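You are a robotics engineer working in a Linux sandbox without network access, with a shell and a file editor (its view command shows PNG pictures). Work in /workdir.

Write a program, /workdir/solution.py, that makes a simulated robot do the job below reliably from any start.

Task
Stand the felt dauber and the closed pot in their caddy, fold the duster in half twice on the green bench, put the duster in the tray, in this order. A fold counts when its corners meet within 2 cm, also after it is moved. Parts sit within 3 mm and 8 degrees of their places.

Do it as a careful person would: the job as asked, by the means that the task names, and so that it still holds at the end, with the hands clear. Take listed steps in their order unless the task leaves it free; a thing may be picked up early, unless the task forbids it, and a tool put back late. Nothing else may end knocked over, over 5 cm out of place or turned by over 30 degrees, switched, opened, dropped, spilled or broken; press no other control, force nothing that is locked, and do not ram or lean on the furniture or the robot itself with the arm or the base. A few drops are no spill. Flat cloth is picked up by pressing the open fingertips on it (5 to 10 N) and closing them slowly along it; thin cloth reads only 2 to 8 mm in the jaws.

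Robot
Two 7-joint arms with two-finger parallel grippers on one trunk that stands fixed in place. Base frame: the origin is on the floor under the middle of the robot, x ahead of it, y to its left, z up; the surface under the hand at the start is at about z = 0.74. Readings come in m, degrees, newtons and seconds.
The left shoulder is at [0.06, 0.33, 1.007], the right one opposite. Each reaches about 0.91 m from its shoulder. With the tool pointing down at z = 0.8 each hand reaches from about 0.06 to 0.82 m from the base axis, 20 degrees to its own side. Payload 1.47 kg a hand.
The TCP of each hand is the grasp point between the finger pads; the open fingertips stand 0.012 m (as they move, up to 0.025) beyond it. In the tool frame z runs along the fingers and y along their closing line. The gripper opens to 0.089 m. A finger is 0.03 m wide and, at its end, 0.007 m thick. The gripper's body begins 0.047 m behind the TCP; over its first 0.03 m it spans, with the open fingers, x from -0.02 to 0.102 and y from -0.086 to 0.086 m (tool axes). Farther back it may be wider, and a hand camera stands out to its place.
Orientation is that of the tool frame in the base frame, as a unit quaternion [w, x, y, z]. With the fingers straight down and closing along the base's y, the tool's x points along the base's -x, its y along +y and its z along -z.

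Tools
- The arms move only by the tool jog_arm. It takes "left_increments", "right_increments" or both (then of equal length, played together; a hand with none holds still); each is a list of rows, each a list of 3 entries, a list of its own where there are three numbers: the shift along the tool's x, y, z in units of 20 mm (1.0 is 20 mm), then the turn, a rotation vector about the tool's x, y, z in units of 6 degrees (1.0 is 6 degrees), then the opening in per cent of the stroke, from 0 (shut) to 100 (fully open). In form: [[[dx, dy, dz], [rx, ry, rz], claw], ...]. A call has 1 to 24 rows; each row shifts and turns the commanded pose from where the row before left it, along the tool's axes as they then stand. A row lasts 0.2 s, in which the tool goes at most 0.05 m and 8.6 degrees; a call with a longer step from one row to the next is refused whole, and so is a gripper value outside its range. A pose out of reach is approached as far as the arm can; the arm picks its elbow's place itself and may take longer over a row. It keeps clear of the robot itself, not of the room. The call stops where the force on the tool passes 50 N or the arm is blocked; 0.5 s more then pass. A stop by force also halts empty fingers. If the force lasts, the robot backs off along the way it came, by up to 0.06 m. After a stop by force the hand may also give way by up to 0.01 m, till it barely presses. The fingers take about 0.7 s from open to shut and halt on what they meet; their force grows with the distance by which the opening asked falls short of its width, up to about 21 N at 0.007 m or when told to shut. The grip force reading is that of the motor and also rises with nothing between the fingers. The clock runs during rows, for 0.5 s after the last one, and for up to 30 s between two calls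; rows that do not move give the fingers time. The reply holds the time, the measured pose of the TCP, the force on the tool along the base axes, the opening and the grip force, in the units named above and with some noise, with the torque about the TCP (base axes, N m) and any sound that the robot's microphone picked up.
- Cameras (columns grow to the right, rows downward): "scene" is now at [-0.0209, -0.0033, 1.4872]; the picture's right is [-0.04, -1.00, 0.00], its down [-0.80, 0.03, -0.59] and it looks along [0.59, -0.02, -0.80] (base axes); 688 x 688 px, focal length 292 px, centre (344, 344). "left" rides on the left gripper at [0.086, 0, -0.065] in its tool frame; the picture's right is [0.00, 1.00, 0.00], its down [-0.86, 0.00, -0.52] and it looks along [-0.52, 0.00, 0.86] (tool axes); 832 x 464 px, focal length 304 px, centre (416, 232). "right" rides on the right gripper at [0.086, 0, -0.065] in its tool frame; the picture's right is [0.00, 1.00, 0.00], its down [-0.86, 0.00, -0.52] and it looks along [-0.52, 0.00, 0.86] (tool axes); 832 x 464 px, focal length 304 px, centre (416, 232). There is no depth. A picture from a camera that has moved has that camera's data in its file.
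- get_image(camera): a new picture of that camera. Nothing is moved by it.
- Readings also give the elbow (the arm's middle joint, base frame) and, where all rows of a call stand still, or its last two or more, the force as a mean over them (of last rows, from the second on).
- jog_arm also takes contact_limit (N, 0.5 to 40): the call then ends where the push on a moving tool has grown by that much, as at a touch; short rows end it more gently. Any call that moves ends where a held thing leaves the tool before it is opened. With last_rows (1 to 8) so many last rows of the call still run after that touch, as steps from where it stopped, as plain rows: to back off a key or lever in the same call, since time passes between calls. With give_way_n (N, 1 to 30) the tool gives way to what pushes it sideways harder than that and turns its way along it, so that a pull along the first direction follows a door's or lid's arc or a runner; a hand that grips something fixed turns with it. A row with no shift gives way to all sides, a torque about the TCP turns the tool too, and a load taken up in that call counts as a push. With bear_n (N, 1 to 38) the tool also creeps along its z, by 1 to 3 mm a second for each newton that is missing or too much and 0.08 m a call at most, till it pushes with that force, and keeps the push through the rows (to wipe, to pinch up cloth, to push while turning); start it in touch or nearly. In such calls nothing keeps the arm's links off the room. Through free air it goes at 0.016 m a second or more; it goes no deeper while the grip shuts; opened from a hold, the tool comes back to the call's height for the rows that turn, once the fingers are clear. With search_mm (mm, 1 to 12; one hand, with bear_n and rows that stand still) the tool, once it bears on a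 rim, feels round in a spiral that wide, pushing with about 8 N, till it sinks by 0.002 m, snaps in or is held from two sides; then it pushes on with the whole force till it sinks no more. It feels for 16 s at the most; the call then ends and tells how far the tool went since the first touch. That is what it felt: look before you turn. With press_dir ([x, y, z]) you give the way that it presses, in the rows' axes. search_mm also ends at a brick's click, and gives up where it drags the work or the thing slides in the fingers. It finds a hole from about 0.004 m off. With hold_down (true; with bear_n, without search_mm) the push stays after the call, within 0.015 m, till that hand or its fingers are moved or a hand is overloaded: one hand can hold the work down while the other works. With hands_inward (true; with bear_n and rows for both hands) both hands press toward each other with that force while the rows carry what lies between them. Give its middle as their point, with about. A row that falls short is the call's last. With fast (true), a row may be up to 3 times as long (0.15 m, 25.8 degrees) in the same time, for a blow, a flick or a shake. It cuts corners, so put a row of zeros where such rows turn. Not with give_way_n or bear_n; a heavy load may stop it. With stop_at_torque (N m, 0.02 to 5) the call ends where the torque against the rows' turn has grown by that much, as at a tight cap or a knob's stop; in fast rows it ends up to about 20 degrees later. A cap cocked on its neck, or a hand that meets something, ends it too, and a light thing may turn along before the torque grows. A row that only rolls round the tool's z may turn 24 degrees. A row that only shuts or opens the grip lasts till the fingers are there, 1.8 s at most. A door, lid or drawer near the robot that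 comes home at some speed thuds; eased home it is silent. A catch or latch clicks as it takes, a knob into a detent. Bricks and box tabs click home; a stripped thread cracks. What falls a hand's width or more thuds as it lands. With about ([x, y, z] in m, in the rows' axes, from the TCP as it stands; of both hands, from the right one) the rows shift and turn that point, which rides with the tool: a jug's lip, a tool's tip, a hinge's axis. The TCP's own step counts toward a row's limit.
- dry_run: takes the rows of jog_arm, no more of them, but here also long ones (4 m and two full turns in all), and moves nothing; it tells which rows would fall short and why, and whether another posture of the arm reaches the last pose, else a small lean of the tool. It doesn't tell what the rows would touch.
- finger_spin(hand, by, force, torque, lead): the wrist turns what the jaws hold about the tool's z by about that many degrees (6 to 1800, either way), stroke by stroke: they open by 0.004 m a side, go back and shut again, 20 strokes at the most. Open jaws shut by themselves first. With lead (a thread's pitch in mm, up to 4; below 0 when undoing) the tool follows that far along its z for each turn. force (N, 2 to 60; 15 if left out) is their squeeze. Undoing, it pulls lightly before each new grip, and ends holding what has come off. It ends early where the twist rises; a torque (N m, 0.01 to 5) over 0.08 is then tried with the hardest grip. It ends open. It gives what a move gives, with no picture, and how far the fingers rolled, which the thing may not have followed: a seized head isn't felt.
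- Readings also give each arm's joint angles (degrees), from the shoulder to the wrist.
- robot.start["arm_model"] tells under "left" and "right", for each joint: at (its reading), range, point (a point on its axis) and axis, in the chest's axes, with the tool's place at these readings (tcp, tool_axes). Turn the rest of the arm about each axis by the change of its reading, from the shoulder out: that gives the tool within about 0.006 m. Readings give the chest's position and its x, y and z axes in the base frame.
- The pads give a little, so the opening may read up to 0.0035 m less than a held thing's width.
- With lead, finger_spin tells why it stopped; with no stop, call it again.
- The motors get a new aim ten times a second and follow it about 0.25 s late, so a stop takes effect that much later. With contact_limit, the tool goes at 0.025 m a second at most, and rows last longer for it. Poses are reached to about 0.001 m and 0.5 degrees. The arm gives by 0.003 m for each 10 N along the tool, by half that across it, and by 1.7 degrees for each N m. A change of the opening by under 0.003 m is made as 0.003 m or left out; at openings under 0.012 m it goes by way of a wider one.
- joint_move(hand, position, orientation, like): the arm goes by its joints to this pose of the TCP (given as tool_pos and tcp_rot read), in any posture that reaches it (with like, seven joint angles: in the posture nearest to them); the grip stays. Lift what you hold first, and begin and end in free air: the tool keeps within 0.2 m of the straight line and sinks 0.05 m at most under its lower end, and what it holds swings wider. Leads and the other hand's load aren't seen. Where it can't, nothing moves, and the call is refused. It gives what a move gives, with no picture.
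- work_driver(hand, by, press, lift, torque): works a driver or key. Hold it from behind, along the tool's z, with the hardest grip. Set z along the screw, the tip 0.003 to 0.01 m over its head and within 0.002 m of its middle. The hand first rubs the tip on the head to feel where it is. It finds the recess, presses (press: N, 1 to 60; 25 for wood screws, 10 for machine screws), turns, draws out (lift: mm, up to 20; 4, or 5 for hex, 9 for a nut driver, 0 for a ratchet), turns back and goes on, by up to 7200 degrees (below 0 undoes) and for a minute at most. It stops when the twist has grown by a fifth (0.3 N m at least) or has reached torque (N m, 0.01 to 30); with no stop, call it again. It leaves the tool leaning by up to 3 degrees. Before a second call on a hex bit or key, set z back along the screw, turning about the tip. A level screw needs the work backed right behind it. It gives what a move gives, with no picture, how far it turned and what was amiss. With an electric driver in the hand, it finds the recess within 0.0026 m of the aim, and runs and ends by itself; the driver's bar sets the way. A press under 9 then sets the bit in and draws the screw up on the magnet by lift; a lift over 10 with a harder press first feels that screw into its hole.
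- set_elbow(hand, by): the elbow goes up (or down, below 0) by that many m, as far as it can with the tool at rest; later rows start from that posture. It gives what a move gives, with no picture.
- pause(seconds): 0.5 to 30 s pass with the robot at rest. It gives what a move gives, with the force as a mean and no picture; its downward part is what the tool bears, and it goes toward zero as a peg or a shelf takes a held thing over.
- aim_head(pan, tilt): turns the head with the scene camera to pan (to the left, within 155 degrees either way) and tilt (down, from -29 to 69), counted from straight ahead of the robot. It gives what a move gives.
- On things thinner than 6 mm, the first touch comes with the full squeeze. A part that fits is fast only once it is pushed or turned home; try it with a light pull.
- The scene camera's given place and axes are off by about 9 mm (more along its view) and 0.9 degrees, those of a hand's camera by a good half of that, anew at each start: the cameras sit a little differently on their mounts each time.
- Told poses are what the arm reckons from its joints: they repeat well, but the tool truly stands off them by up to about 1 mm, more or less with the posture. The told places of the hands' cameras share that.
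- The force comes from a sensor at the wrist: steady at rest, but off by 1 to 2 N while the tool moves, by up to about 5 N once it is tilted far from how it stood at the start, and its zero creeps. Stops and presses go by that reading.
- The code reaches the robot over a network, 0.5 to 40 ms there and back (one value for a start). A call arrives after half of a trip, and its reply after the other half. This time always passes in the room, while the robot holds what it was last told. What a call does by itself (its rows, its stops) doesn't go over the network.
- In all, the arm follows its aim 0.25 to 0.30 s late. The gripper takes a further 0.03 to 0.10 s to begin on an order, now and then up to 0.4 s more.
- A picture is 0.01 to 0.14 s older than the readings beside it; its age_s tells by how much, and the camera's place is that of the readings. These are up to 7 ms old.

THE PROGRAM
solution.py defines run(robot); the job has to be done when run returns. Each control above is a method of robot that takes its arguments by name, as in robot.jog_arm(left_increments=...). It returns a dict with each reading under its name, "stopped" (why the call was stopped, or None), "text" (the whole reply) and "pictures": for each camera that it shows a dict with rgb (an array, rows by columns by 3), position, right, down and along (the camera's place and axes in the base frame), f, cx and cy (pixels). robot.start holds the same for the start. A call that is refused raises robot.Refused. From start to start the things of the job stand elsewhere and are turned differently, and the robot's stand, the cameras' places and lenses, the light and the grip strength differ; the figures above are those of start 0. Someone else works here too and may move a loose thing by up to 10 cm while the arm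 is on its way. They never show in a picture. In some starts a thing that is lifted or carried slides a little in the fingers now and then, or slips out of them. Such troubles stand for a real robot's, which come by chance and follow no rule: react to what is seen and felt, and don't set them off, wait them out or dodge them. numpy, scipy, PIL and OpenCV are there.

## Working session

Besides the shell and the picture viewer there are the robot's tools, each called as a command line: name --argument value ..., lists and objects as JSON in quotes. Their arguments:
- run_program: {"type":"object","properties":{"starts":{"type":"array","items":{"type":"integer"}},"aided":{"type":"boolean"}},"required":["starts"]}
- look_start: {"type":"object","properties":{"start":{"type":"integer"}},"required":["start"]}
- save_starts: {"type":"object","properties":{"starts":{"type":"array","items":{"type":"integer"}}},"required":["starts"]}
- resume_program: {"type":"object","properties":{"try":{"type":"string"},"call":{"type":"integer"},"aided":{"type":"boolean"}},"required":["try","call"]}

Start 0 reads:
time: 0.0
left_tool_pos: [0.379, 0.0984, 1.0779]
left_tcp_rot: [0.0, 0.0, 1.0, 0.0]
left_force: [0.0, 0.0, 0.0]
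left_torque: [0.0, 0.0, 0.0]
left_grip_width: 0.0888
left_grip_force: 0.0
left_joint angles: [43.2, -16.5, -6.2, 115.6, -1.8, 80.8, -142.4]
left_elbow: [0.0399, 0.3571, 1.303]
right_tool_pos: [0.39, -0.2495, 1.0622]
right_tcp_rot: [0.0, 0.001, 1.0, 0.0]
right_force: [0.0, 0.0, 0.0]
right_torque: [0.0, 0.0, 0.0]
right_grip_width: 0.0888
right_grip_force: 0.1
right_joint angles: [74.2, -41.5, -42.4, 125.5, -26.6, 87.8, -139.1]
right_elbow: [0.0492, -0.499, 1.252]
chest position: [0.0, 0.0001, 1.0069]
chest axes: [[1.0, -0.0004, 0.0], [0.0004, 1.0, 0.0], [0.0, 0.0, 1.0]]
head pan, tilt: [-2.3, 53.5]
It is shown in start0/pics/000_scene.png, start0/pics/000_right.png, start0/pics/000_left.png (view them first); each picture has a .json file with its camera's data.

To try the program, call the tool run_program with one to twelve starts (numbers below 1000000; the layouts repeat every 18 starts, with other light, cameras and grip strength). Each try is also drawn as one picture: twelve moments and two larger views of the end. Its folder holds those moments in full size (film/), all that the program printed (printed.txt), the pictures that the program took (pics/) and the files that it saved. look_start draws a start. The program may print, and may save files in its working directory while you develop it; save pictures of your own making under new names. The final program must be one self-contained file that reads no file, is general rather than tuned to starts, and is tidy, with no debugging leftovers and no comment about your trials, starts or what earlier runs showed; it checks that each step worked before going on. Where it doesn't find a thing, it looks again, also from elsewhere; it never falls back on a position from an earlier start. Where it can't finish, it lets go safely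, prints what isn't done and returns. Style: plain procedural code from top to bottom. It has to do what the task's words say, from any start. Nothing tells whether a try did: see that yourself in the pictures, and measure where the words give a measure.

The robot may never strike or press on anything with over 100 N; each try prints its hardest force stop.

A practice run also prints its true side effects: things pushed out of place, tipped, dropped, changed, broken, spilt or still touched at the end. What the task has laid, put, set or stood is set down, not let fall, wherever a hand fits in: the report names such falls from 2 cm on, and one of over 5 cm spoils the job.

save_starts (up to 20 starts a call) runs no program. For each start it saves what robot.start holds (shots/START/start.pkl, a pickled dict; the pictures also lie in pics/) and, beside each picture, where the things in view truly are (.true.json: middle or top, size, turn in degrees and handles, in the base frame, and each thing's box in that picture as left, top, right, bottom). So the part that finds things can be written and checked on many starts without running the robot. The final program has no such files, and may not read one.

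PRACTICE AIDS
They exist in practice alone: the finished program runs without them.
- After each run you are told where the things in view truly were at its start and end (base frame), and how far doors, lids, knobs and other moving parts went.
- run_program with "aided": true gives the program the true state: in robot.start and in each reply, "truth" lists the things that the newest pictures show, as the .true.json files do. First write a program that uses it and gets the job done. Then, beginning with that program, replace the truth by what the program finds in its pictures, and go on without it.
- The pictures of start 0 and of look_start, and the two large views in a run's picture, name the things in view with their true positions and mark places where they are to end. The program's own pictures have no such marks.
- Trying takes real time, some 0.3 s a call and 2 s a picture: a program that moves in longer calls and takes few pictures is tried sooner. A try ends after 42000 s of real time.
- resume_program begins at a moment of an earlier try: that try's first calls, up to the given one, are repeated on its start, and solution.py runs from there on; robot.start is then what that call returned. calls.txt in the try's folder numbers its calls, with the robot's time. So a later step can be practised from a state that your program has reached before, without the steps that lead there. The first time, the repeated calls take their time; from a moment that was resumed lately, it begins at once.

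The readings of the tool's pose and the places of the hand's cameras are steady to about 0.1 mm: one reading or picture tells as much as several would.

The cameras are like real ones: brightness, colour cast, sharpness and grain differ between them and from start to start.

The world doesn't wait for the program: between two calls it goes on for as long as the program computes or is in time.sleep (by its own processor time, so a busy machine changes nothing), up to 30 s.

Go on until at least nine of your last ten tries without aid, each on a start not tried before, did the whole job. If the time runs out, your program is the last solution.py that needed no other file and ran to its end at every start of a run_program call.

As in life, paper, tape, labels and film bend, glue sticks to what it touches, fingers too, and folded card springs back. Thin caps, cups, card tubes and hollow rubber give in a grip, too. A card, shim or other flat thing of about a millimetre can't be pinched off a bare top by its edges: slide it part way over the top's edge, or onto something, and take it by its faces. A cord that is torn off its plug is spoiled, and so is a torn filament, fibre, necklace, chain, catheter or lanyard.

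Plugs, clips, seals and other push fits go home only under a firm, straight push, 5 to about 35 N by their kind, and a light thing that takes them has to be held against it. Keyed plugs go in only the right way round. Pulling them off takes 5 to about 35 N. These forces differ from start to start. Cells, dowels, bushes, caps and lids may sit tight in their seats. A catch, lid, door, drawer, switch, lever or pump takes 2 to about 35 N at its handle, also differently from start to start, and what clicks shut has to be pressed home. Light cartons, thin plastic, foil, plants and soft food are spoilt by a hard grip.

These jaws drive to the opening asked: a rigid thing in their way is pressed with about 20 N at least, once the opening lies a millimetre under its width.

```bash
cd /workdir; ls -laR . | head -50; cat start0/pics/*.json; nproc; free -g; python3 -c "import numpy, scipy, cv2, PIL; print(numpy.__version__, scipy.__version__, cv2.__version__, PIL.__version__)"
```

```text
.:
total 16
drwxr-xr-x  4 agent agent 4096 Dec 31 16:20 .
drwxr-xr-x 22 root  root  4096 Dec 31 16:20 ..
drwxr-xr-x  2 agent agent 4096 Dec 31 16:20 pics
drwxr-xr-x  3 agent agent 4096 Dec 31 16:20 start0

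./pics:
total 8
drwxr-xr-x 2 agent agent 4096 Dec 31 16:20 .
drwxr-xr-x 4 agent agent 4096 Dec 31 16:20 ..

./start0:
total 12
drwxr-xr-x 3 agent agent 4096 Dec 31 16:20 .
drwxr-xr-x 4 agent agent 4096 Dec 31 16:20 ..
drwxr-xr-x 2 agent agent 4096 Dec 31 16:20 pics

./start0/pics:
total 1668
drwxr-xr-x 2 agent agent   4096 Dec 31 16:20 .
drwxr-xr-x 3 agent agent   4096 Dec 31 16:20 ..
-rw-r--r-- 1 agent agent    195 Jan  1  1970 000_left.json
-rw-r--r-- 1 agent agent 520102 Jan  1  1970 000_left.png
-rw-r--r-- 1 agent agent    195 Jan  1  1970 000_right.json
-rw-r--r-- 1 agent agent 451491 Jan  1  1970 000_right.png
-rw-r--r-- 1 agent agent    200 Jan  1  1970 000_scene.json
-rw-r--r-- 1 agent agent 712655 Jan  1  1970 000_scene.png
{"position": [0.2925, 0.0998, 1.1421], "right": [0.0001, 1.0, 0.0011], "down": [0.8558, -0.0007, 0.5174], "along": [0.5174, 0.0009, -0.8558], "f": 303.6, "cx": 416.0, "cy": 232.0, "age_s": 0.019}{"position": [0.3014, -0.2501, 1.1258], "right": [0.0007, 1.0, 0.0015], "down": [0.8553, -0.0014, 0.5182], "along": [0.5182, 0.001, -0.8553], "f": 303.6, "cx": 416.0, "cy": 232.0, "age_s": 0.037}{"position": [-0.0209, -0.0033, 1.4872], "right": [-0.0412, -0.9991, 0.0], "down": [-0.8035, 0.0332, -0.5944], "along": [0.5939, -0.0245, -0.8041], "f": 292.2, "cx": 344.0, "cy": 344.0, "age_s": 0.04}2
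               total        used        free      shared  buff/cache   available
Mem:               3           0           3           0           0           3
Swap:              0           0           0
2.3.5 1.16.1 4.12.0 12.3.0
```

View /workdir/start0/pics/000_scene.png

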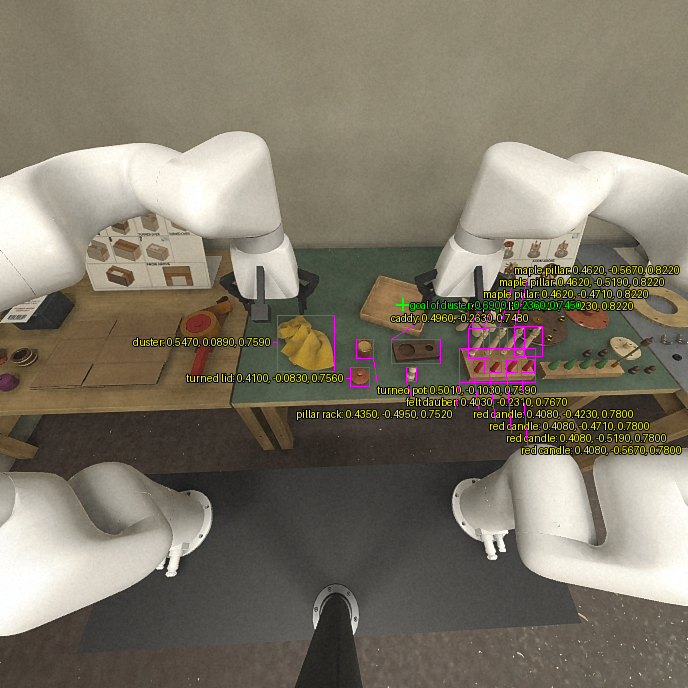

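View /workdir/start0/pics/000_right.png

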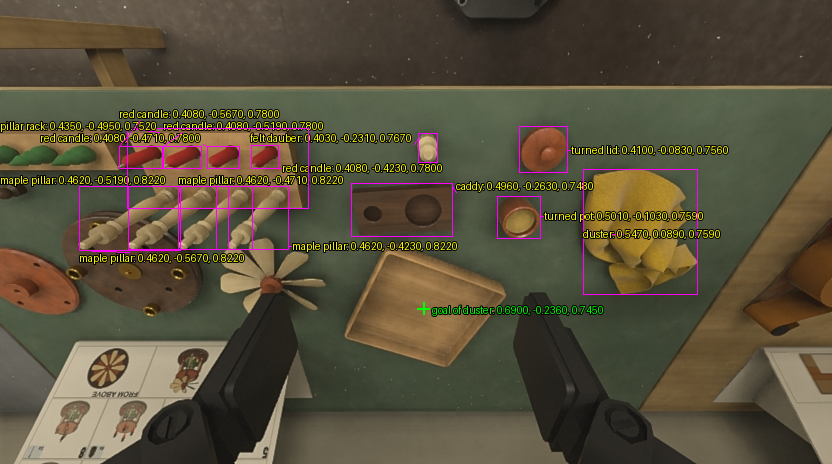

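View /workdir/start0/pics/000_left.png

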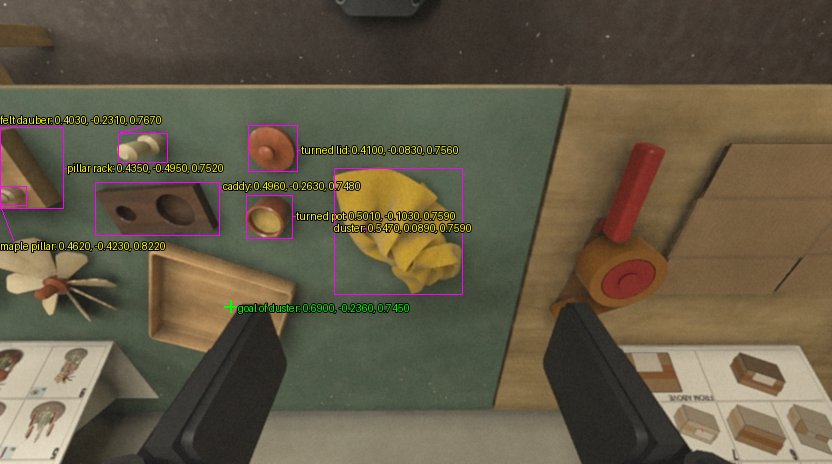

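save_starts --starts '[0,1,2,3,4,5,6,7,8,9,10,11,12,13,14,15,16,17]'

```text
shots/0: start.pkl, pics/000_scene.true.json, pics/000_right.true.json, pics/000_left.true.json
shots/1: start.pkl, pics/000_scene.true.json, pics/000_right.true.json, pics/000_left.true.json
shots/2: start.pkl, pics/000_scene.true.json, pics/000_right.true.json, pics/000_left.true.json
shots/3: start.pkl, pics/000_scene.true.json, pics/000_right.true.json, pics/000_left.true.json
shots/4: start.pkl, pics/000_scene.true.json, pics/000_right.true.json, pics/000_left.true.json
shots/5: start.pkl, pics/000_scene.true.json, pics/000_right.true.json, pics/000_left.true.json
shots/6: start.pkl, pics/000_scene.true.json, pics/000_right.true.json, pics/000_left.true.json
shots/7: start.pkl, pics/000_scene.true.json, pics/000_right.true.json, pics/000_left.true.json
shots/8: start.pkl, pics/000_scene.true.json, pics/000_right.true.json, pics/000_left.true.json
shots/9: start.pkl, pics/000_scene.true.json, pics/000_right.true.json, pics/000_left.true.json
shots/10: start.pkl, pics/000_scene.true.json, pics/000_right.true.json, pics/000_left.true.json
shots/11: start.pkl, pics/000_scene.true.json, pics/000_right.true.json, pics/000_left.true.json
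shots/12: start.pkl, pics/000_scene.true.json, pics/000_right.true.json, pics/000_left.true.json
shots/13: start.pkl, pics/000_scene.true.json, pics/000_right.true.json, pics/000_left.true.json
shots/14: start.pkl, pics/000_scene.true.json, pics/000_right.true.json, pics/000_left.true.json
shots/15: start.pkl, pics/000_scene.true.json, pics/000_right.true.json, pics/000_left.true.json
shots/16: start.pkl, pics/000_scene.true.json, pics/000_right.true.json, pics/000_left.true.json
shots/17: start.pkl, pics/000_scene.true.json, pics/000_right.true.json, pics/000_left.true.json
```

```bash
cd /workdir; ls -R shots | head -40
```

```text
shots:
0
1
10
11
12
13
14
15
16
17
2
3
4
5
6
7
8
9

shots/0:
pics
start.pkl

shots/0/pics:
000_left.json
000_left.png
000_left.true.json
000_right.json
000_right.png
000_right.true.json
000_scene.json
000_scene.png
000_scene.true.json

shots/1:
pics
start.pkl

shots/1/pics:
```

```bash
cd /workdir; cat shots/0/pics/000_scene.true.json | python3 -m json.tool | tr -d ' \n' | sed 's/},/},\n/g'; echo; python3 -c "
import pickle
s=pickle.load(open('shots/0/start.pkl','rb'))
for k,v in s.items():
    if k=='pictures':
        for c,p in v.items(): print(c,{a:(b if a!='rgb' else b.shape) for a,b in p.items()})
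    else: print(k,v)
"
```

```text
{"time_s":0.0,"things":[{"name":"caddy","centre":[0.496,-0.263,0.748],"size":[0.135,0.068,0.016],"yaw":-86.0,"tilt":0,"foot_top_z":[0.74,0.756],"box":[391,339,440,363]},
{"name":"turnedpot","centre":[0.501,-0.103,0.759],"size":[0.049,0.049,0.038],"yaw":-87.0,"tilt":0,"foot_top_z":[0.74,0.778],"box":[356,339,373,358]},
{"name":"turnedlid","centre":[0.41,-0.083,0.756],"size":[0.056,0.056,0.032],"yaw":-51.0,"tilt":0,"foot_top_z":[0.74,0.772],"box":[350,367,369,386]},
{"name":"feltdauber","centre":[0.403,-0.231,0.767],"size":[0.024,0.024,0.054],"yaw":-127.0,"tilt":0,"foot_top_z":[0.74,0.794],"box":[406,367,416,381]},
{"name":"duster","centre":[0.547,0.089,0.759],"corners":[[0.445,-0.008,0.752],[0.646,0.093,0.761],[0.577,0.172,0.741],[0.438,0.052,0.741]],"top_z":0.816,"own_corners":[[0.579,0.126,0.743],[0.646,0.093,0.761],[0.447,0.03,0.741],[0.511,0.157,0.744]],"lies_open":0.25,"box":[277,315,334,371]},
{"name":"greenbench","top":[0.69,-0.37,0.74],"size":[0.68,1.28],"yaw":180.0},
{"name":"tray","top":[0.69,-0.236,0.745],"size":[0.2,0.2],"yaw":-115.0},
{"name":"maplepillar","centre":[0.462,-0.423,0.822],"size":[0.018,0.018,0.139],"yaw":-90.0,"tilt":0,"foot_top_z":[0.753,0.892],"box":[468,328,489,358]},
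{"name":"redcandle","centre":[0.408,-0.423,0.78],"size":[0.014,0.014,0.072],"yaw":-90.0,"tilt":0,"foot_top_z":[0.744,0.816],"box":[473,361,484,373]},
{"name":"maplepillar","centre":[0.462,-0.471,0.822],"size":[0.018,0.018,0.139],"yaw":-90.0,"tilt":0,"foot_top_z":[0.753,0.892],"box":[483,327,507,357]},
{"name":"redcandle","centre":[0.408,-0.471,0.78],"size":[0.014,0.014,0.072],"yaw":-90.0,"tilt":0,"foot_top_z":[0.744,0.816],"box":[489,361,501,372]},
{"name":"maplepillar","centre":[0.462,-0.519,0.822],"size":[0.018,0.018,0.139],"yaw":-90.0,"tilt":0,"foot_top_z":[0.753,0.892],"box":[499,327,524,357]},
{"name":"redcandle","centre":[0.408,-0.519,0.78],"size":[0.014,0.014,0.072],"yaw":-90.0,"tilt":0,"foot_top_z":[0.744,0.816],"box":[506,360,517,372]},
{"name":"pillarrack","centre":[0.435,-0.495,0.752],"size":[0.19,0.1,0.024],"yaw":-90.0,"tilt":0,"foot_top_z":[0.74,0.764],"box":[459,348,535,382]},
{"name":"maplepillar","centre":[0.462,-0.567,0.822],"size":[0.018,0.018,0.139],"yaw":-90.0,"tilt":0,"foot_top_z":[0.753,0.892],"box":[514,326,542,356]},
{"name":"redcandle","centre":[0.408,-0.567,0.78],"size":[0.014,0.014,0.072],"yaw":-90.0,"tilt":0,"foot_top_z":[0.744,0.816],"box":[521,359,534,372]}]}
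stopped None
text time: 0.0
left_tool_pos: [0.379, 0.0984, 1.0779]
left_tcp_rot: [0.0, 0.0, 1.0, 0.0]
left_force: [0.0, 0.0, 0.0]
left_torque: [0.0, 0.0, 0.0]
left_grip_width: 0.0888
left_grip_force: 0.0
left_joint angles: [43.2, -16.5, -6.2, 115.6, -1.8, 80.8, -142.4]
left_elbow: [0.0399, 0.3571, 1.303]
right_tool_pos: [0.39, -0.2495, 1.0622]
right_tcp_rot: [0.0, 0.001, 1.0, 0.0]
right_force: [0.0, 0.0, 0.0]
right_torque: [0.0, 0.0, 0.0]
right_grip_width: 0.0888
right_grip_force: 0.1
right_joint angles: [74.2, -41.5, -42.4, 125.5, -26.6, 87.8, -139.1]
right_elbow: [0.0492, -0.499, 1.252]
chest position: [0.0, 0.0001, 1.0069]
chest axes: [[1.0, -0.0004, 0.0], [0.0004, 1.0, 0.0], [0.0, 0.0, 1.0]]
head pan, tilt: [-2.3, 53.5]
time 0.0
left_tool_pos [0.379, 0.0984, 1.0779]
left_tcp_rot [0.0, 0.0, 1.0, 0.0]
left_force [0.0, 0.0, 0.0]
left_torque [0.0, 0.0, 0.0]
left_grip_width 0.0888
left_grip_force 0.0
left_joint angles [43.2, -16.5, -6.2, 115.6, -1.8, 80.8, -142.4]
left_elbow [0.0399, 0.3571, 1.303]
right_tool_pos [0.39, -0.2495, 1.0622]
right_tcp_rot [0.0, 0.001, 1.0, 0.0]
right_force [0.0, 0.0, 0.0]
right_torque [0.0, 0.0, 0.0]
right_grip_width 0.0888
right_grip_force 0.1
right_joint angles [74.2, -41.5, -42.4, 125.5, -26.6, 87.8, -139.1]
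right_elbow [0.0492, -0.499, 1.252]
chest position [0.0, 0.0001, 1.0069]
chest axes [[1.0, -0.0004, 0.0], [0.0004, 1.0, 0.0], [0.0, 0.0, 1.0]]
head pan, tilt [-2.3, 53.5]
scene {'position': array([-0.0209, -0.0033,  1.4872]), 'right': array([-0.0412, -0.9991,  0.    ]), 'down': array([-0.8035,  0.0332, -0.5944]), 'along': array([ 0.5939, -0.0245, -0.8041]), 'f': 292.2, 'cx': 344.0, 'cy': 344.0, 'age_s': 0.04, 'rgb': (688, 688, 3)}
right {'position': array([ 0.3014, -0.2501,  1.1258]), 'right': array([7.0e-04, 1.0e+00, 1.5e-03]), 'down': array([ 0.8553, -0.0014,  0.5182]), 'along': array([ 0.5182,  0.001 , -0.8553]), 'f': 303.6, 'cx': 416.0, 'cy': 232.0, 'age_s': 0.037, 'rgb': (464, 832, 3)}
left {'position': array([0.2925, 0.0998, 1.1421]), 'right': array([1.0e-04, 1.0e+00, 1.1e-03]), 'down': array([ 8.558e-01, -7.000e-04,  5.174e-01]), 'along': array([ 0.5174,  0.0009, -0.8558]), 'f': 303.6, 'cx': 416.0, 'cy': 232.0, 'age_s': 0.019, 'rgb': (464, 832, 3)}
arm_model {'left': {'at': [43.25, -16.51, -6.2, 115.6, -1.78, 80.83, -142.42], 'range': [[-175.0, 175.0], [-116.0, 118.0], [-175.0, 175.0], [-3.0, 181.0], [-175.0, 175.0], [-95.0, 178.0], [-175.0, 175.0]], 'point': [[0.06, 0.33, 0.0], [0.06, 0.33, 0.0], [-0.0006, 0.3871, 0.2809], [0.0397, 0.3569, 0.2958], [0.3189, 0.145, 0.3176], [0.3189, 0.145, 0.3176], [0.3791, 0.0987, 0.2206]], 'axis': [[0.0, 0.0, -1.0], [0.6852, 0.7284, 0.0], [0.207, -0.1947, -0.9588], [0.6058, 0.795, -0.0307], [-0.7823, 0.6022, 0.1595], [0.61, 0.7924, -0.0001], [0.0002, 0.0, 1.0]], 'slides': [False, False, False, False, False, False, False], 'tcp': [0.379, 0.0987, 0.0708], 'tool_axes': [[-1.0, 0.0002, 0.0002], [0.0002, 1.0, 0.0], [-0.0002, 0.0, -1.0]]}, 'right': {'at': [74.18, -41.5, -42.4, 125.53, -26.58, 87.83, -139.08], 'range': [[-175.0, 175.0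], [-116.0, 118.0], [-175.0, 175.0], [-3.0, 181.0], [-175.0, 175.0], [-95.0, 178.0], [-175.0, 175.0]], 'point': [[0.06, -0.33, 0.0], [0.06, -0.33, 0.0], [0.0071, -0.5168, 0.2194], [0.049, -0.4985, 0.2451], [0.3325, -0.2991, 0.3017], [0.3325, -0.2991, 0.3017], [0.39, -0.2493, 0.2048]], 'axis': [[0.0, 0.0, 1.0], [-0.9621, 0.2727, 0.0], [-0.1807, -0.6375, 0.7489], [-0.5728, 0.6872, 0.4468], [0.7556, 0.6539, -0.0371], [-0.6544, 0.7561, -0.0004], [0.0008, 0.0002, -1.0]], 'slides': [False, False, False, False, False, False, False], 'tcp': [0.3901, -0.2493, 0.055], 'tool_axes': [[-1.0, 0.0008, -0.0008], [0.0008, 1.0, 0.0002], [0.0008, 0.0002, -1.0]]}}
```

```bash
cd /workdir; mkdir -p dev; python3 -c "
import pickle,cv2,numpy as np
ims=[]
for i in range(18):
    s=pickle.load(open(f'shots/{i}/start.pkl','rb'))
    im=s['pictures']['scene']['rgb'][180:480,120:620,::-1].copy()
    cv2.putText(im,str(i),(5,25),0,0.9,(0,0,255),2)
    ims.append(im)
for k in range(2):
    cv2.imwrite(f'dev/scenes{k}.png',np.vstack([np.hstack(ims[k*9+r*3:k*9+r*3+3]) for r in range(3)]))
"
```

```text
(no output)
```

View /workdir/dev/scenes0.png

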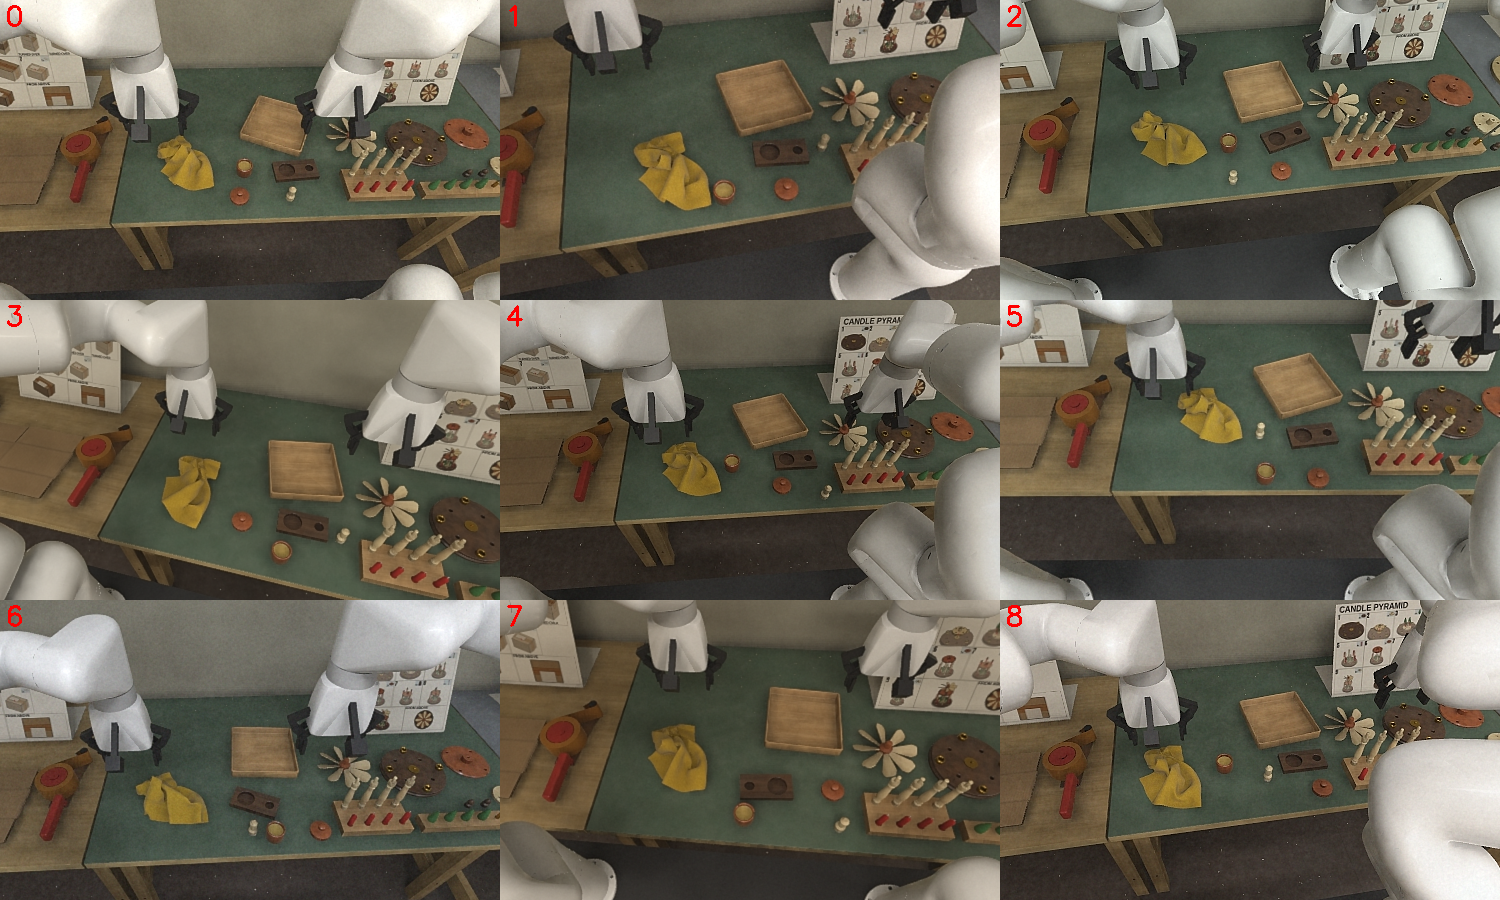

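View /workdir/dev/scenes1.png

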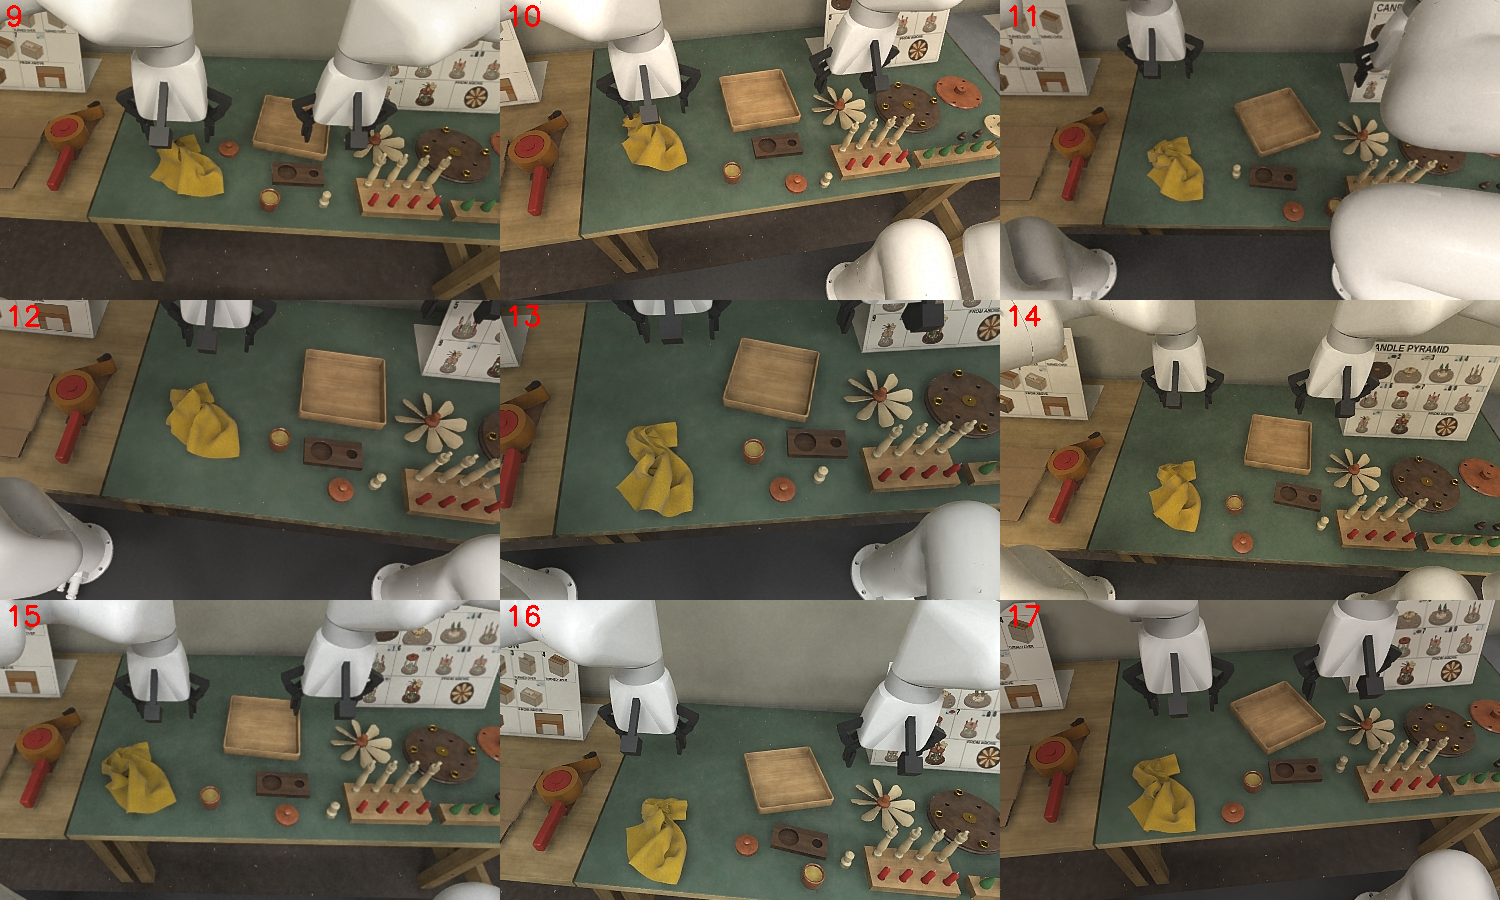

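```bash
cd /workdir; python3 -c "
import json,pickle
for i in range(18):
    T={}
    for c in ['scene','left','right']:
        for t in json.load(open(f'shots/{i}/pics/000_{c}.true.json'))['things']: T.setdefault(t['name'],t)
    s=pickle.load(open(f'shots/{i}/start.pkl','rb'))
    print('---',i, s['left_tool_pos'], s['right_tool_pos'], s['head pan, tilt'])
    for n in ['caddy','turned pot','turned lid','felt dauber','tray','green bench','pillar rack']:
        t=T.get(n)
        if t: print('  ',n,t.get('centre',t.get('top')),t['size'],t['yaw'])
    t=T['duster']; print('   duster',t['centre'],t['top_z'],t['own_corners'],t['lies_open'])
    print('   other',[n for n in T if n not in ['caddy','turned pot','turned lid','felt dauber','tray','green bench','pillar rack','duster','maple pillar','red candle']])
"
```

```text
--- 0 [0.379, 0.0984, 1.0779] [0.39, -0.2495, 1.0622] [-2.3, 53.5]
   caddy [0.496, -0.263, 0.748] [0.135, 0.068, 0.016] -86.0
   turned pot [0.501, -0.103, 0.759] [0.049, 0.049, 0.038] -87.0
   turned lid [0.41, -0.083, 0.756] [0.056, 0.056, 0.032] -51.0
   felt dauber [0.403, -0.231, 0.767] [0.024, 0.024, 0.054] -127.0
   tray [0.69, -0.236, 0.745] [0.2, 0.2] -115.0
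   green bench [0.69, -0.37, 0.74] [0.68, 1.28] 180.0
   pillar rack [0.435, -0.495, 0.752] [0.19, 0.1, 0.024] -90.0
   duster [0.547, 0.089, 0.759] 0.816 [[0.579, 0.126, 0.743], [0.646, 0.093, 0.761], [0.447, 0.03, 0.741], [0.511, 0.157, 0.744]] 0.25
   other []
--- 1 [0.4556, 0.0805, 1.0399] [0.448, -0.4542, 1.0792] [-9.9, 60.1]
   caddy [0.397, -0.249, 0.748] [0.135, 0.068, 0.016] -96.0
   turned pot [0.304, -0.088, 0.759] [0.049, 0.049, 0.038] -106.0
   turned lid [0.295, -0.236, 0.756] [0.056, 0.056, 0.032] -151.0
   felt dauber [0.398, -0.358, 0.767] [0.024, 0.024, 0.054] 32.0
   tray [0.581, -0.246, 0.745] [0.2, 0.2] -82.0
   green bench [0.59, -0.37, 0.74] [0.68, 1.28] 180.0
   pillar rack [0.335, -0.495, 0.752] [0.19, 0.1, 0.024] -90.0
   duster [0.403, 0.031, 0.756] 0.811 [[0.436, 0.053, 0.741], [0.491, -0.007, 0.764], [0.294, -0.011, 0.741], [0.383, 0.107, 0.741]] 0.26
   other ['vane wheel', 'pyramid base']
--- 2 [0.4557, 0.0803, 1.0283] [0.4982, -0.3244, 0.9902] [-7.4, 60.2]
   caddy [0.46, -0.245, 0.748] [0.135, 0.068, 0.016] -75.0
   turned pot [0.45, -0.071, 0.759] [0.049, 0.049, 0.038] 76.0
   turned lid [0.348, -0.209, 0.756] [0.056, 0.056, 0.032] -109.0
   felt dauber [0.335, -0.069, 0.767] [0.024, 0.024, 0.054] -178.0
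   tray [0.649, -0.207, 0.745] [0.2, 0.2] -81.0
   green bench [0.64, -0.32, 0.74] [0.68, 1.28] 180.0
   pillar rack [0.385, -0.445, 0.752] [0.19, 0.1, 0.024] -90.0
   duster [0.507, 0.125, 0.756] 0.81 [[0.525, 0.175, 0.741], [0.609, 0.163, 0.755], [0.42, 0.036, 0.741], [0.459, 0.19, 0.741]] 0.27
   other ['vane wheel']
--- 3 [0.4534, 0.2036, 1.005] [0.4255, -0.1828, 1.0512] [13.8, 51.0]
   caddy [0.4, -0.1, 0.748] [0.135, 0.068, 0.016] -90.0
   turned pot [0.301, -0.05, 0.759] [0.049, 0.049, 0.038] 38.0
   turned lid [0.372, 0.063, 0.756] [0.056, 0.056, 0.032] -110.0
   felt dauber [0.384, -0.203, 0.767] [0.024, 0.024, 0.054] 22.0
   tray [0.589, -0.086, 0.745] [0.2, 0.2] -80.0
   green bench [0.59, -0.22, 0.74] [0.68, 1.28] 180.0
   pillar rack [0.335, -0.345, 0.752] [0.19, 0.1, 0.024] -90.0
   duster [0.463, 0.233, 0.756] 0.796 [[0.508, 0.251, 0.741], [0.549, 0.168, 0.761], [0.335, 0.225, 0.741], [0.469, 0.322, 0.741]] 0.29
   other ['vane wheel']
--- 4 [0.3811, 0.0894, 1.0643] [0.4593, -0.4074, 0.9839] [-4.1, 53.6]
   caddy [0.518, -0.281, 0.748] [0.135, 0.068, 0.016] -90.0
   turned pot [0.507, -0.072, 0.759] [0.049, 0.049, 0.038] 168.0
   turned lid [0.422, -0.22, 0.756] [0.056, 0.056, 0.032] -19.0
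   felt dauber [0.38, -0.342, 0.767] [0.024, 0.024, 0.054] 67.0
   tray [0.699, -0.222, 0.745] [0.2, 0.2] -75.0
   green bench [0.69, -0.37, 0.74] [0.68, 1.28] -180.0
   pillar rack [0.435, -0.495, 0.752] [0.19, 0.1, 0.024] -90.0
   duster [0.518, 0.073, 0.76] 0.816 [[0.546, 0.123, 0.741], [0.608, 0.043, 0.754], [0.413, 0.011, 0.741], [0.496, 0.153, 0.742]] 0.26
   other []
--- 5 [0.4491, 0.1104, 0.9998] [0.4582, -0.4011, 1.0889] [0.3, 58.7]
   caddy [0.511, -0.266, 0.748] [0.135, 0.068, 0.016] -82.0
   turned pot [0.378, -0.12, 0.759] [0.049, 0.049, 0.038] 31.0
   turned lid [0.373, -0.261, 0.756] [0.056, 0.056, 0.032] -38.0
   felt dauber [0.516, -0.116, 0.767] [0.024, 0.024, 0.054] -38.0
   tray [0.707, -0.244, 0.745] [0.2, 0.2] -70.0
   green bench [0.69, -0.37, 0.74] [0.68, 1.28] -180.0
   pillar rack [0.435, -0.495, 0.752] [0.19, 0.1, 0.024] -90.0
   duster [0.598, 0.041, 0.76] 0.819 [[0.625, 0.08, 0.742], [0.69, 0.018, 0.755], [0.502, -0.021, 0.741], [0.567, 0.115, 0.742]] 0.26
   other []
--- 6 [0.4352, 0.1576, 1.0205] [0.4026, -0.228, 1.0745] [-2.9, 47.9]
   caddy [0.502, -0.127, 0.748] [0.135, 0.068, 0.016] -113.0
   turned pot [0.394, -0.167, 0.759] [0.049, 0.049, 0.038] 98.0
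   turned lid [0.402, -0.294, 0.756] [0.056, 0.056, 0.032] -164.0
   felt dauber [0.409, -0.109, 0.767] [0.024, 0.024, 0.054] 7.0
   tray [0.704, -0.176, 0.745] [0.2, 0.2] -94.0
   green bench [0.69, -0.32, 0.74] [0.68, 1.28] 180.0
   pillar rack [0.435, -0.445, 0.752] [0.19, 0.1, 0.024] -90.0
   duster [0.532, 0.132, 0.764] 0.831 [[0.552, 0.165, 0.74], [0.623, 0.13, 0.757], [0.443, 0.057, 0.742], [0.479, 0.193, 0.741]] 0.25
   other ['red tape gun']
--- 7 [0.4423, 0.1353, 1.0072] [0.463, -0.2513, 1.0] [4.9, 59.1]
   caddy [0.339, -0.058, 0.748] [0.135, 0.068, 0.016] 94.0
   turned pot [0.253, -0.005, 0.759] [0.049, 0.049, 0.038] 162.0
   turned lid [0.343, -0.228, 0.756] [0.056, 0.056, 0.032] 124.0
   felt dauber [0.246, -0.236, 0.767] [0.024, 0.024, 0.054] 8.0
   tray [0.563, -0.161, 0.745] [0.2, 0.2] -93.0
   green bench [0.54, -0.27, 0.74] [0.68, 1.28] 180.0
   pillar rack [0.285, -0.395, 0.752] [0.19, 0.1, 0.024] -90.0
   duster [0.428, 0.191, 0.76] 0.815 [[0.462, 0.236, 0.741], [0.516, 0.152, 0.756], [0.332, 0.146, 0.741], [0.406, 0.27, 0.742]] 0.26
   other ['vane wheel']
--- 8 [0.4592, 0.0567, 1.0192] [0.4483, -0.4582, 1.0602] [-8.8, 51.4]
   caddy [0.555, -0.335, 0.748] [0.135, 0.068, 0.016] -90.0
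   turned pot [0.569, -0.099, 0.759] [0.049, 0.049, 0.038] 23.0
   turned lid [0.452, -0.361, 0.756] [0.056, 0.056, 0.032] -164.0
   felt dauber [0.513, -0.217, 0.767] [0.024, 0.024, 0.054] -41.0
   tray [0.739, -0.306, 0.745] [0.2, 0.2] -83.0
   green bench [0.74, -0.42, 0.74] [0.68, 1.28] 180.0
   pillar rack [0.485, -0.545, 0.752] [0.19, 0.1, 0.024] -90.0
   duster [0.57, 0.064, 0.757] 0.813 [[0.614, 0.089, 0.741], [0.664, 0.023, 0.756], [0.46, 0.037, 0.741], [0.566, 0.152, 0.741]] 0.29
   other []
--- 9 [0.3761, 0.1095, 1.081] [0.4335, -0.1623, 1.0306] [4.2, 51.8]
   caddy [0.55, -0.15, 0.748] [0.135, 0.068, 0.016] -90.0
   turned pot [0.454, -0.072, 0.759] [0.049, 0.049, 0.038] 52.0
   turned lid [0.629, 0.04, 0.756] [0.056, 0.056, 0.032] -150.0
   felt dauber [0.463, -0.211, 0.767] [0.024, 0.024, 0.054] 125.0
   tray [0.726, -0.149, 0.745] [0.2, 0.2] -101.0
   green bench [0.74, -0.27, 0.74] [0.68, 1.28] 180.0
   pillar rack [0.485, -0.395, 0.752] [0.19, 0.1, 0.024] -90.0
   duster [0.57, 0.16, 0.759] 0.815 [[0.598, 0.207, 0.743], [0.664, 0.144, 0.766], [0.479, 0.098, 0.741], [0.52, 0.248, 0.743]] 0.28
   other []
--- 10 [0.3901, 0.0379, 1.0485] [0.4132, -0.3381, 1.0307] [-10.2, 57.4]
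   caddy [0.469, -0.256, 0.748] [0.135, 0.068, 0.016] -92.0
   turned pot [0.392, -0.113, 0.759] [0.049, 0.049, 0.038] -137.0
   turned lid [0.342, -0.277, 0.756] [0.056, 0.056, 0.032] -88.0
   felt dauber [0.331, -0.351, 0.767] [0.024, 0.024, 0.054] -37.0
   tray [0.647, -0.24, 0.745] [0.2, 0.2] -88.0
   green bench [0.64, -0.37, 0.74] [0.68, 1.28] 180.0
   pillar rack [0.385, -0.495, 0.752] [0.19, 0.1, 0.024] -90.0
   duster [0.56, 0.101, 0.76] 0.816 [[0.599, 0.137, 0.745], [0.66, 0.079, 0.76], [0.456, 0.049, 0.741], [0.549, 0.181, 0.743]] 0.28
   other []
--- 11 [0.4439, 0.1303, 1.0506] [0.4161, -0.3335, 1.0543] [1.5, 60.6]
   caddy [0.335, -0.141, 0.748] [0.135, 0.068, 0.016] -95.0
   turned pot [0.237, -0.301, 0.759] [0.049, 0.049, 0.038] 61.0
   turned lid [0.231, -0.189, 0.756] [0.056, 0.056, 0.032] -128.0
   felt dauber [0.345, -0.034, 0.767] [0.024, 0.024, 0.054] 106.0
   tray [0.54, -0.164, 0.745] [0.2, 0.2] -68.0
   green bench [0.54, -0.32, 0.74] [0.68, 1.28] 180.0
   pillar rack [0.285, -0.445, 0.752] [0.19, 0.1, 0.024] -90.0
   duster [0.373, 0.157, 0.758] 0.813 [[0.406, 0.203, 0.741], [0.467, 0.12, 0.763], [0.27, 0.104, 0.741], [0.341, 0.233, 0.741]] 0.27
   other ['vane wheel', 'red tape gun', 'pyramid base']
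--- 12 [0.3835, 0.081, 1.0538] [0.5501, -0.3456, 1.0101] [7.0, 65.3]
   caddy [0.362, -0.191, 0.748] [0.135, 0.068, 0.016] -90.0
   turned pot [0.374, -0.062, 0.759] [0.049, 0.049, 0.038] 154.0
   turned lid [0.27, -0.208, 0.756] [0.056, 0.056, 0.032] 119.0
   felt dauber [0.294, -0.285, 0.767] [0.024, 0.024, 0.054] 69.0
   tray [0.554, -0.215, 0.745] [0.2, 0.2] -93.0
   green bench [0.54, -0.32, 0.74] [0.68, 1.28] 180.0
   pillar rack [0.285, -0.445, 0.752] [0.19, 0.1, 0.024] -90.0
   duster [0.426, 0.143, 0.76] 0.818 [[0.452, 0.2, 0.741], [0.522, 0.138, 0.761], [0.326, 0.075, 0.741], [0.396, 0.222, 0.741]] 0.27
   other ['vane wheel']
--- 13 [0.3901, 0.0253, 1.0817] [0.3798, -0.2647, 1.0901] [-3.9, 63.6]
   caddy [0.362, -0.254, 0.748] [0.135, 0.068, 0.016] -96.0
   turned pot [0.344, -0.103, 0.759] [0.049, 0.049, 0.038] 115.0
   turned lid [0.254, -0.158, 0.756] [0.056, 0.056, 0.032] -43.0
   felt dauber [0.276, -0.243, 0.767] [0.024, 0.024, 0.054] -179.0
   tray [0.554, -0.174, 0.745] [0.2, 0.2] -108.0
   green bench [0.54, -0.32, 0.74] [0.68, 1.28] 180.0
   pillar rack [0.285, -0.445, 0.752] [0.19, 0.1, 0.024] -90.0
   duster [0.339, 0.118, 0.756] 0.802 [[0.386, 0.133, 0.741], [0.436, 0.072, 0.763], [0.235, 0.087, 0.741], [0.288, 0.209, 0.741]] 0.29
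   other ['vane wheel']
--- 14 [0.4486, 0.1121, 1.0486] [0.4241, -0.1857, 1.0685] [4.4, 55.5]
   caddy [0.379, -0.198, 0.748] [0.135, 0.068, 0.016] -100.0
   turned pot [0.334, -0.01, 0.759] [0.049, 0.049, 0.038] 93.0
   turned lid [0.229, -0.037, 0.756] [0.056, 0.056, 0.032] -78.0
   felt dauber [0.291, -0.254, 0.767] [0.024, 0.024, 0.054] 161.0
   tray [0.576, -0.152, 0.745] [0.2, 0.2] -98.0
   green bench [0.54, -0.27, 0.74] [0.68, 1.28] 180.0
   pillar rack [0.285, -0.395, 0.752] [0.19, 0.1, 0.024] -90.0
   duster [0.383, 0.165, 0.756] 0.801 [[0.423, 0.178, 0.741], [0.479, 0.126, 0.767], [0.268, 0.14, 0.741], [0.371, 0.252, 0.741]] 0.28
   other ['vane wheel']
--- 15 [0.4474, 0.1203, 1.0037] [0.4282, -0.1755, 1.0379] [2.2, 54.9]
   caddy [0.438, -0.146, 0.748] [0.135, 0.068, 0.016] -92.0
   turned pot [0.386, 0.039, 0.759] [0.049, 0.049, 0.038] -133.0
   turned lid [0.35, -0.149, 0.756] [0.056, 0.056, 0.032] -88.0
   felt dauber [0.357, -0.258, 0.767] [0.024, 0.024, 0.054] -164.0
   tray [0.633, -0.104, 0.745] [0.2, 0.2] -96.0
   green bench [0.64, -0.27, 0.74] [0.68, 1.28] 180.0
   pillar rack [0.385, -0.395, 0.752] [0.19, 0.1, 0.024] -90.0
   duster [0.46, 0.248, 0.757] 0.801 [[0.49, 0.302, 0.741], [0.559, 0.223, 0.763], [0.369, 0.167, 0.741], [0.426, 0.317, 0.741]] 0.28
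   other []
--- 16 [0.4289, 0.1723, 1.0708] [0.433, -0.2294, 1.0637] [5.4, 47.3]
   caddy [0.443, -0.146, 0.748] [0.135, 0.068, 0.016] -100.0
   turned pot [0.346, -0.168, 0.759] [0.049, 0.049, 0.038] 165.0
   turned lid [0.419, -0.015, 0.756] [0.056, 0.056, 0.032] 44.0
   felt dauber [0.394, -0.253, 0.767] [0.024, 0.024, 0.054] -131.0
   tray [0.642, -0.118, 0.745] [0.2, 0.2] -76.0
   green bench [0.64, -0.27, 0.74] [0.68, 1.28] 180.0
   pillar rack [0.385, -0.395, 0.752] [0.19, 0.1, 0.024] -90.0
   duster [0.442, 0.207, 0.754] 0.803 [[0.511, 0.195, 0.742], [0.531, 0.154, 0.761], [0.318, 0.185, 0.741], [0.442, 0.3, 0.741]] 0.3
   other ['vane wheel']
--- 17 [0.3906, 0.0272, 1.0825] [0.3952, -0.2396, 1.0874] [-5.3, 54.9]
   caddy [0.446, -0.238, 0.748] [0.135, 0.068, 0.016] -93.0
   turned pot [0.414, -0.117, 0.759] [0.049, 0.049, 0.038] -85.0
   turned lid [0.338, -0.058, 0.756] [0.056, 0.056, 0.032] 94.0
   felt dauber [0.444, -0.362, 0.767] [0.024, 0.024, 0.054] -46.0
   tray [0.646, -0.225, 0.745] [0.2, 0.2] -66.0
   green bench [0.64, -0.37, 0.74] [0.68, 1.28] 180.0
   pillar rack [0.385, -0.495, 0.752] [0.19, 0.1, 0.024] -90.0
   duster [0.421, 0.124, 0.755] 0.798 [[0.469, 0.142, 0.741], [0.524, 0.085, 0.765], [0.32, 0.093, 0.742], [0.384, 0.208, 0.741]] 0.28
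   other []
```

```bash
cd /workdir; cat > dev/common.py <<'E'
import pickle,json,cv2,numpy as np
def load(i):
    s=pickle.load(open(f'/workdir/shots/{i}/start.pkl','rb'))
    T={}
    for c in ['scene','left','right']:
        for t in json.load(open(f'/workdir/shots/{i}/pics/000_{c}.true.json'))['things']: T.setdefault(t['name'],t)
    return s,T
def proj(p,P):
    P=np.atleast_2d(P)-np.array(p['position'])
    z=P@np.array(p['along'])
    return np.stack([p['cx']+p['f']*(P@np.array(p['right']))/z,p['cy']+p['f']*(P@np.array(p['down']))/z],1)
def ortho(p,c,half,z=0.74,res=0.001):
    n=int(2*half/res)
    g=(np.arange(n)-n/2)*res
    X=c[0]-g[:,None]+0*g[None,:]; Y=c[1]-g[None,:]+0*g[:,None]
    uv=proj(p,np.stack([X.ravel(),Y.ravel(),np.full(X.size,z)],1)).astype(np.float32)
    return cv2.remap(p['rgb'],uv[:,0].reshape(n,n),uv[:,1].reshape(n,n),cv2.INTER_CUBIC)
def o2p(P,c,half,res=0.001):
    n=int(2*half/res)
    return (int(round(n/2-(P[1]-c[1])/res)),int(round(n/2-(P[0]-c[0])/res)))
def loadpic(f):
    p=json.load(open(f[:-4]+'.json')); p['rgb']=cv2.imread(f)[:,:,::-1].copy()
    for k in ['position','right','down','along']: p[k]=np.array(p[k])
    return p
E
python3 -c "
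import sys; sys.path.insert(0,'dev')
from common import *
ims=[]
for i in range(18):
    s,T=load(i); d=T['duster']; c=d['centre']
    im=ortho(s['pictures']['left'],c,0.15,0.75,0.0006)[:,:,::-1].copy()
    for k,q in enumerate(d['own_corners']):
        u=o2p(q,c,0.15,0.0006); cv2.circle(im,u,4,(255,0,0),1); cv2.putText(im,str(k),(u[0]+5,u[1]),0,0.5,(255,0,0),1)
    cv2.putText(im,str(i),(5,25),0,0.9,(0,0,255),2)
    ims.append(im)
for k in range(2):
    cv2.imwrite(f'dev/dust{k}.png',np.vstack([np.hstack(ims[k*9+r*3:k*9+r*3+3]) for r in range(3)]))
"
```

```text
(no output)
```

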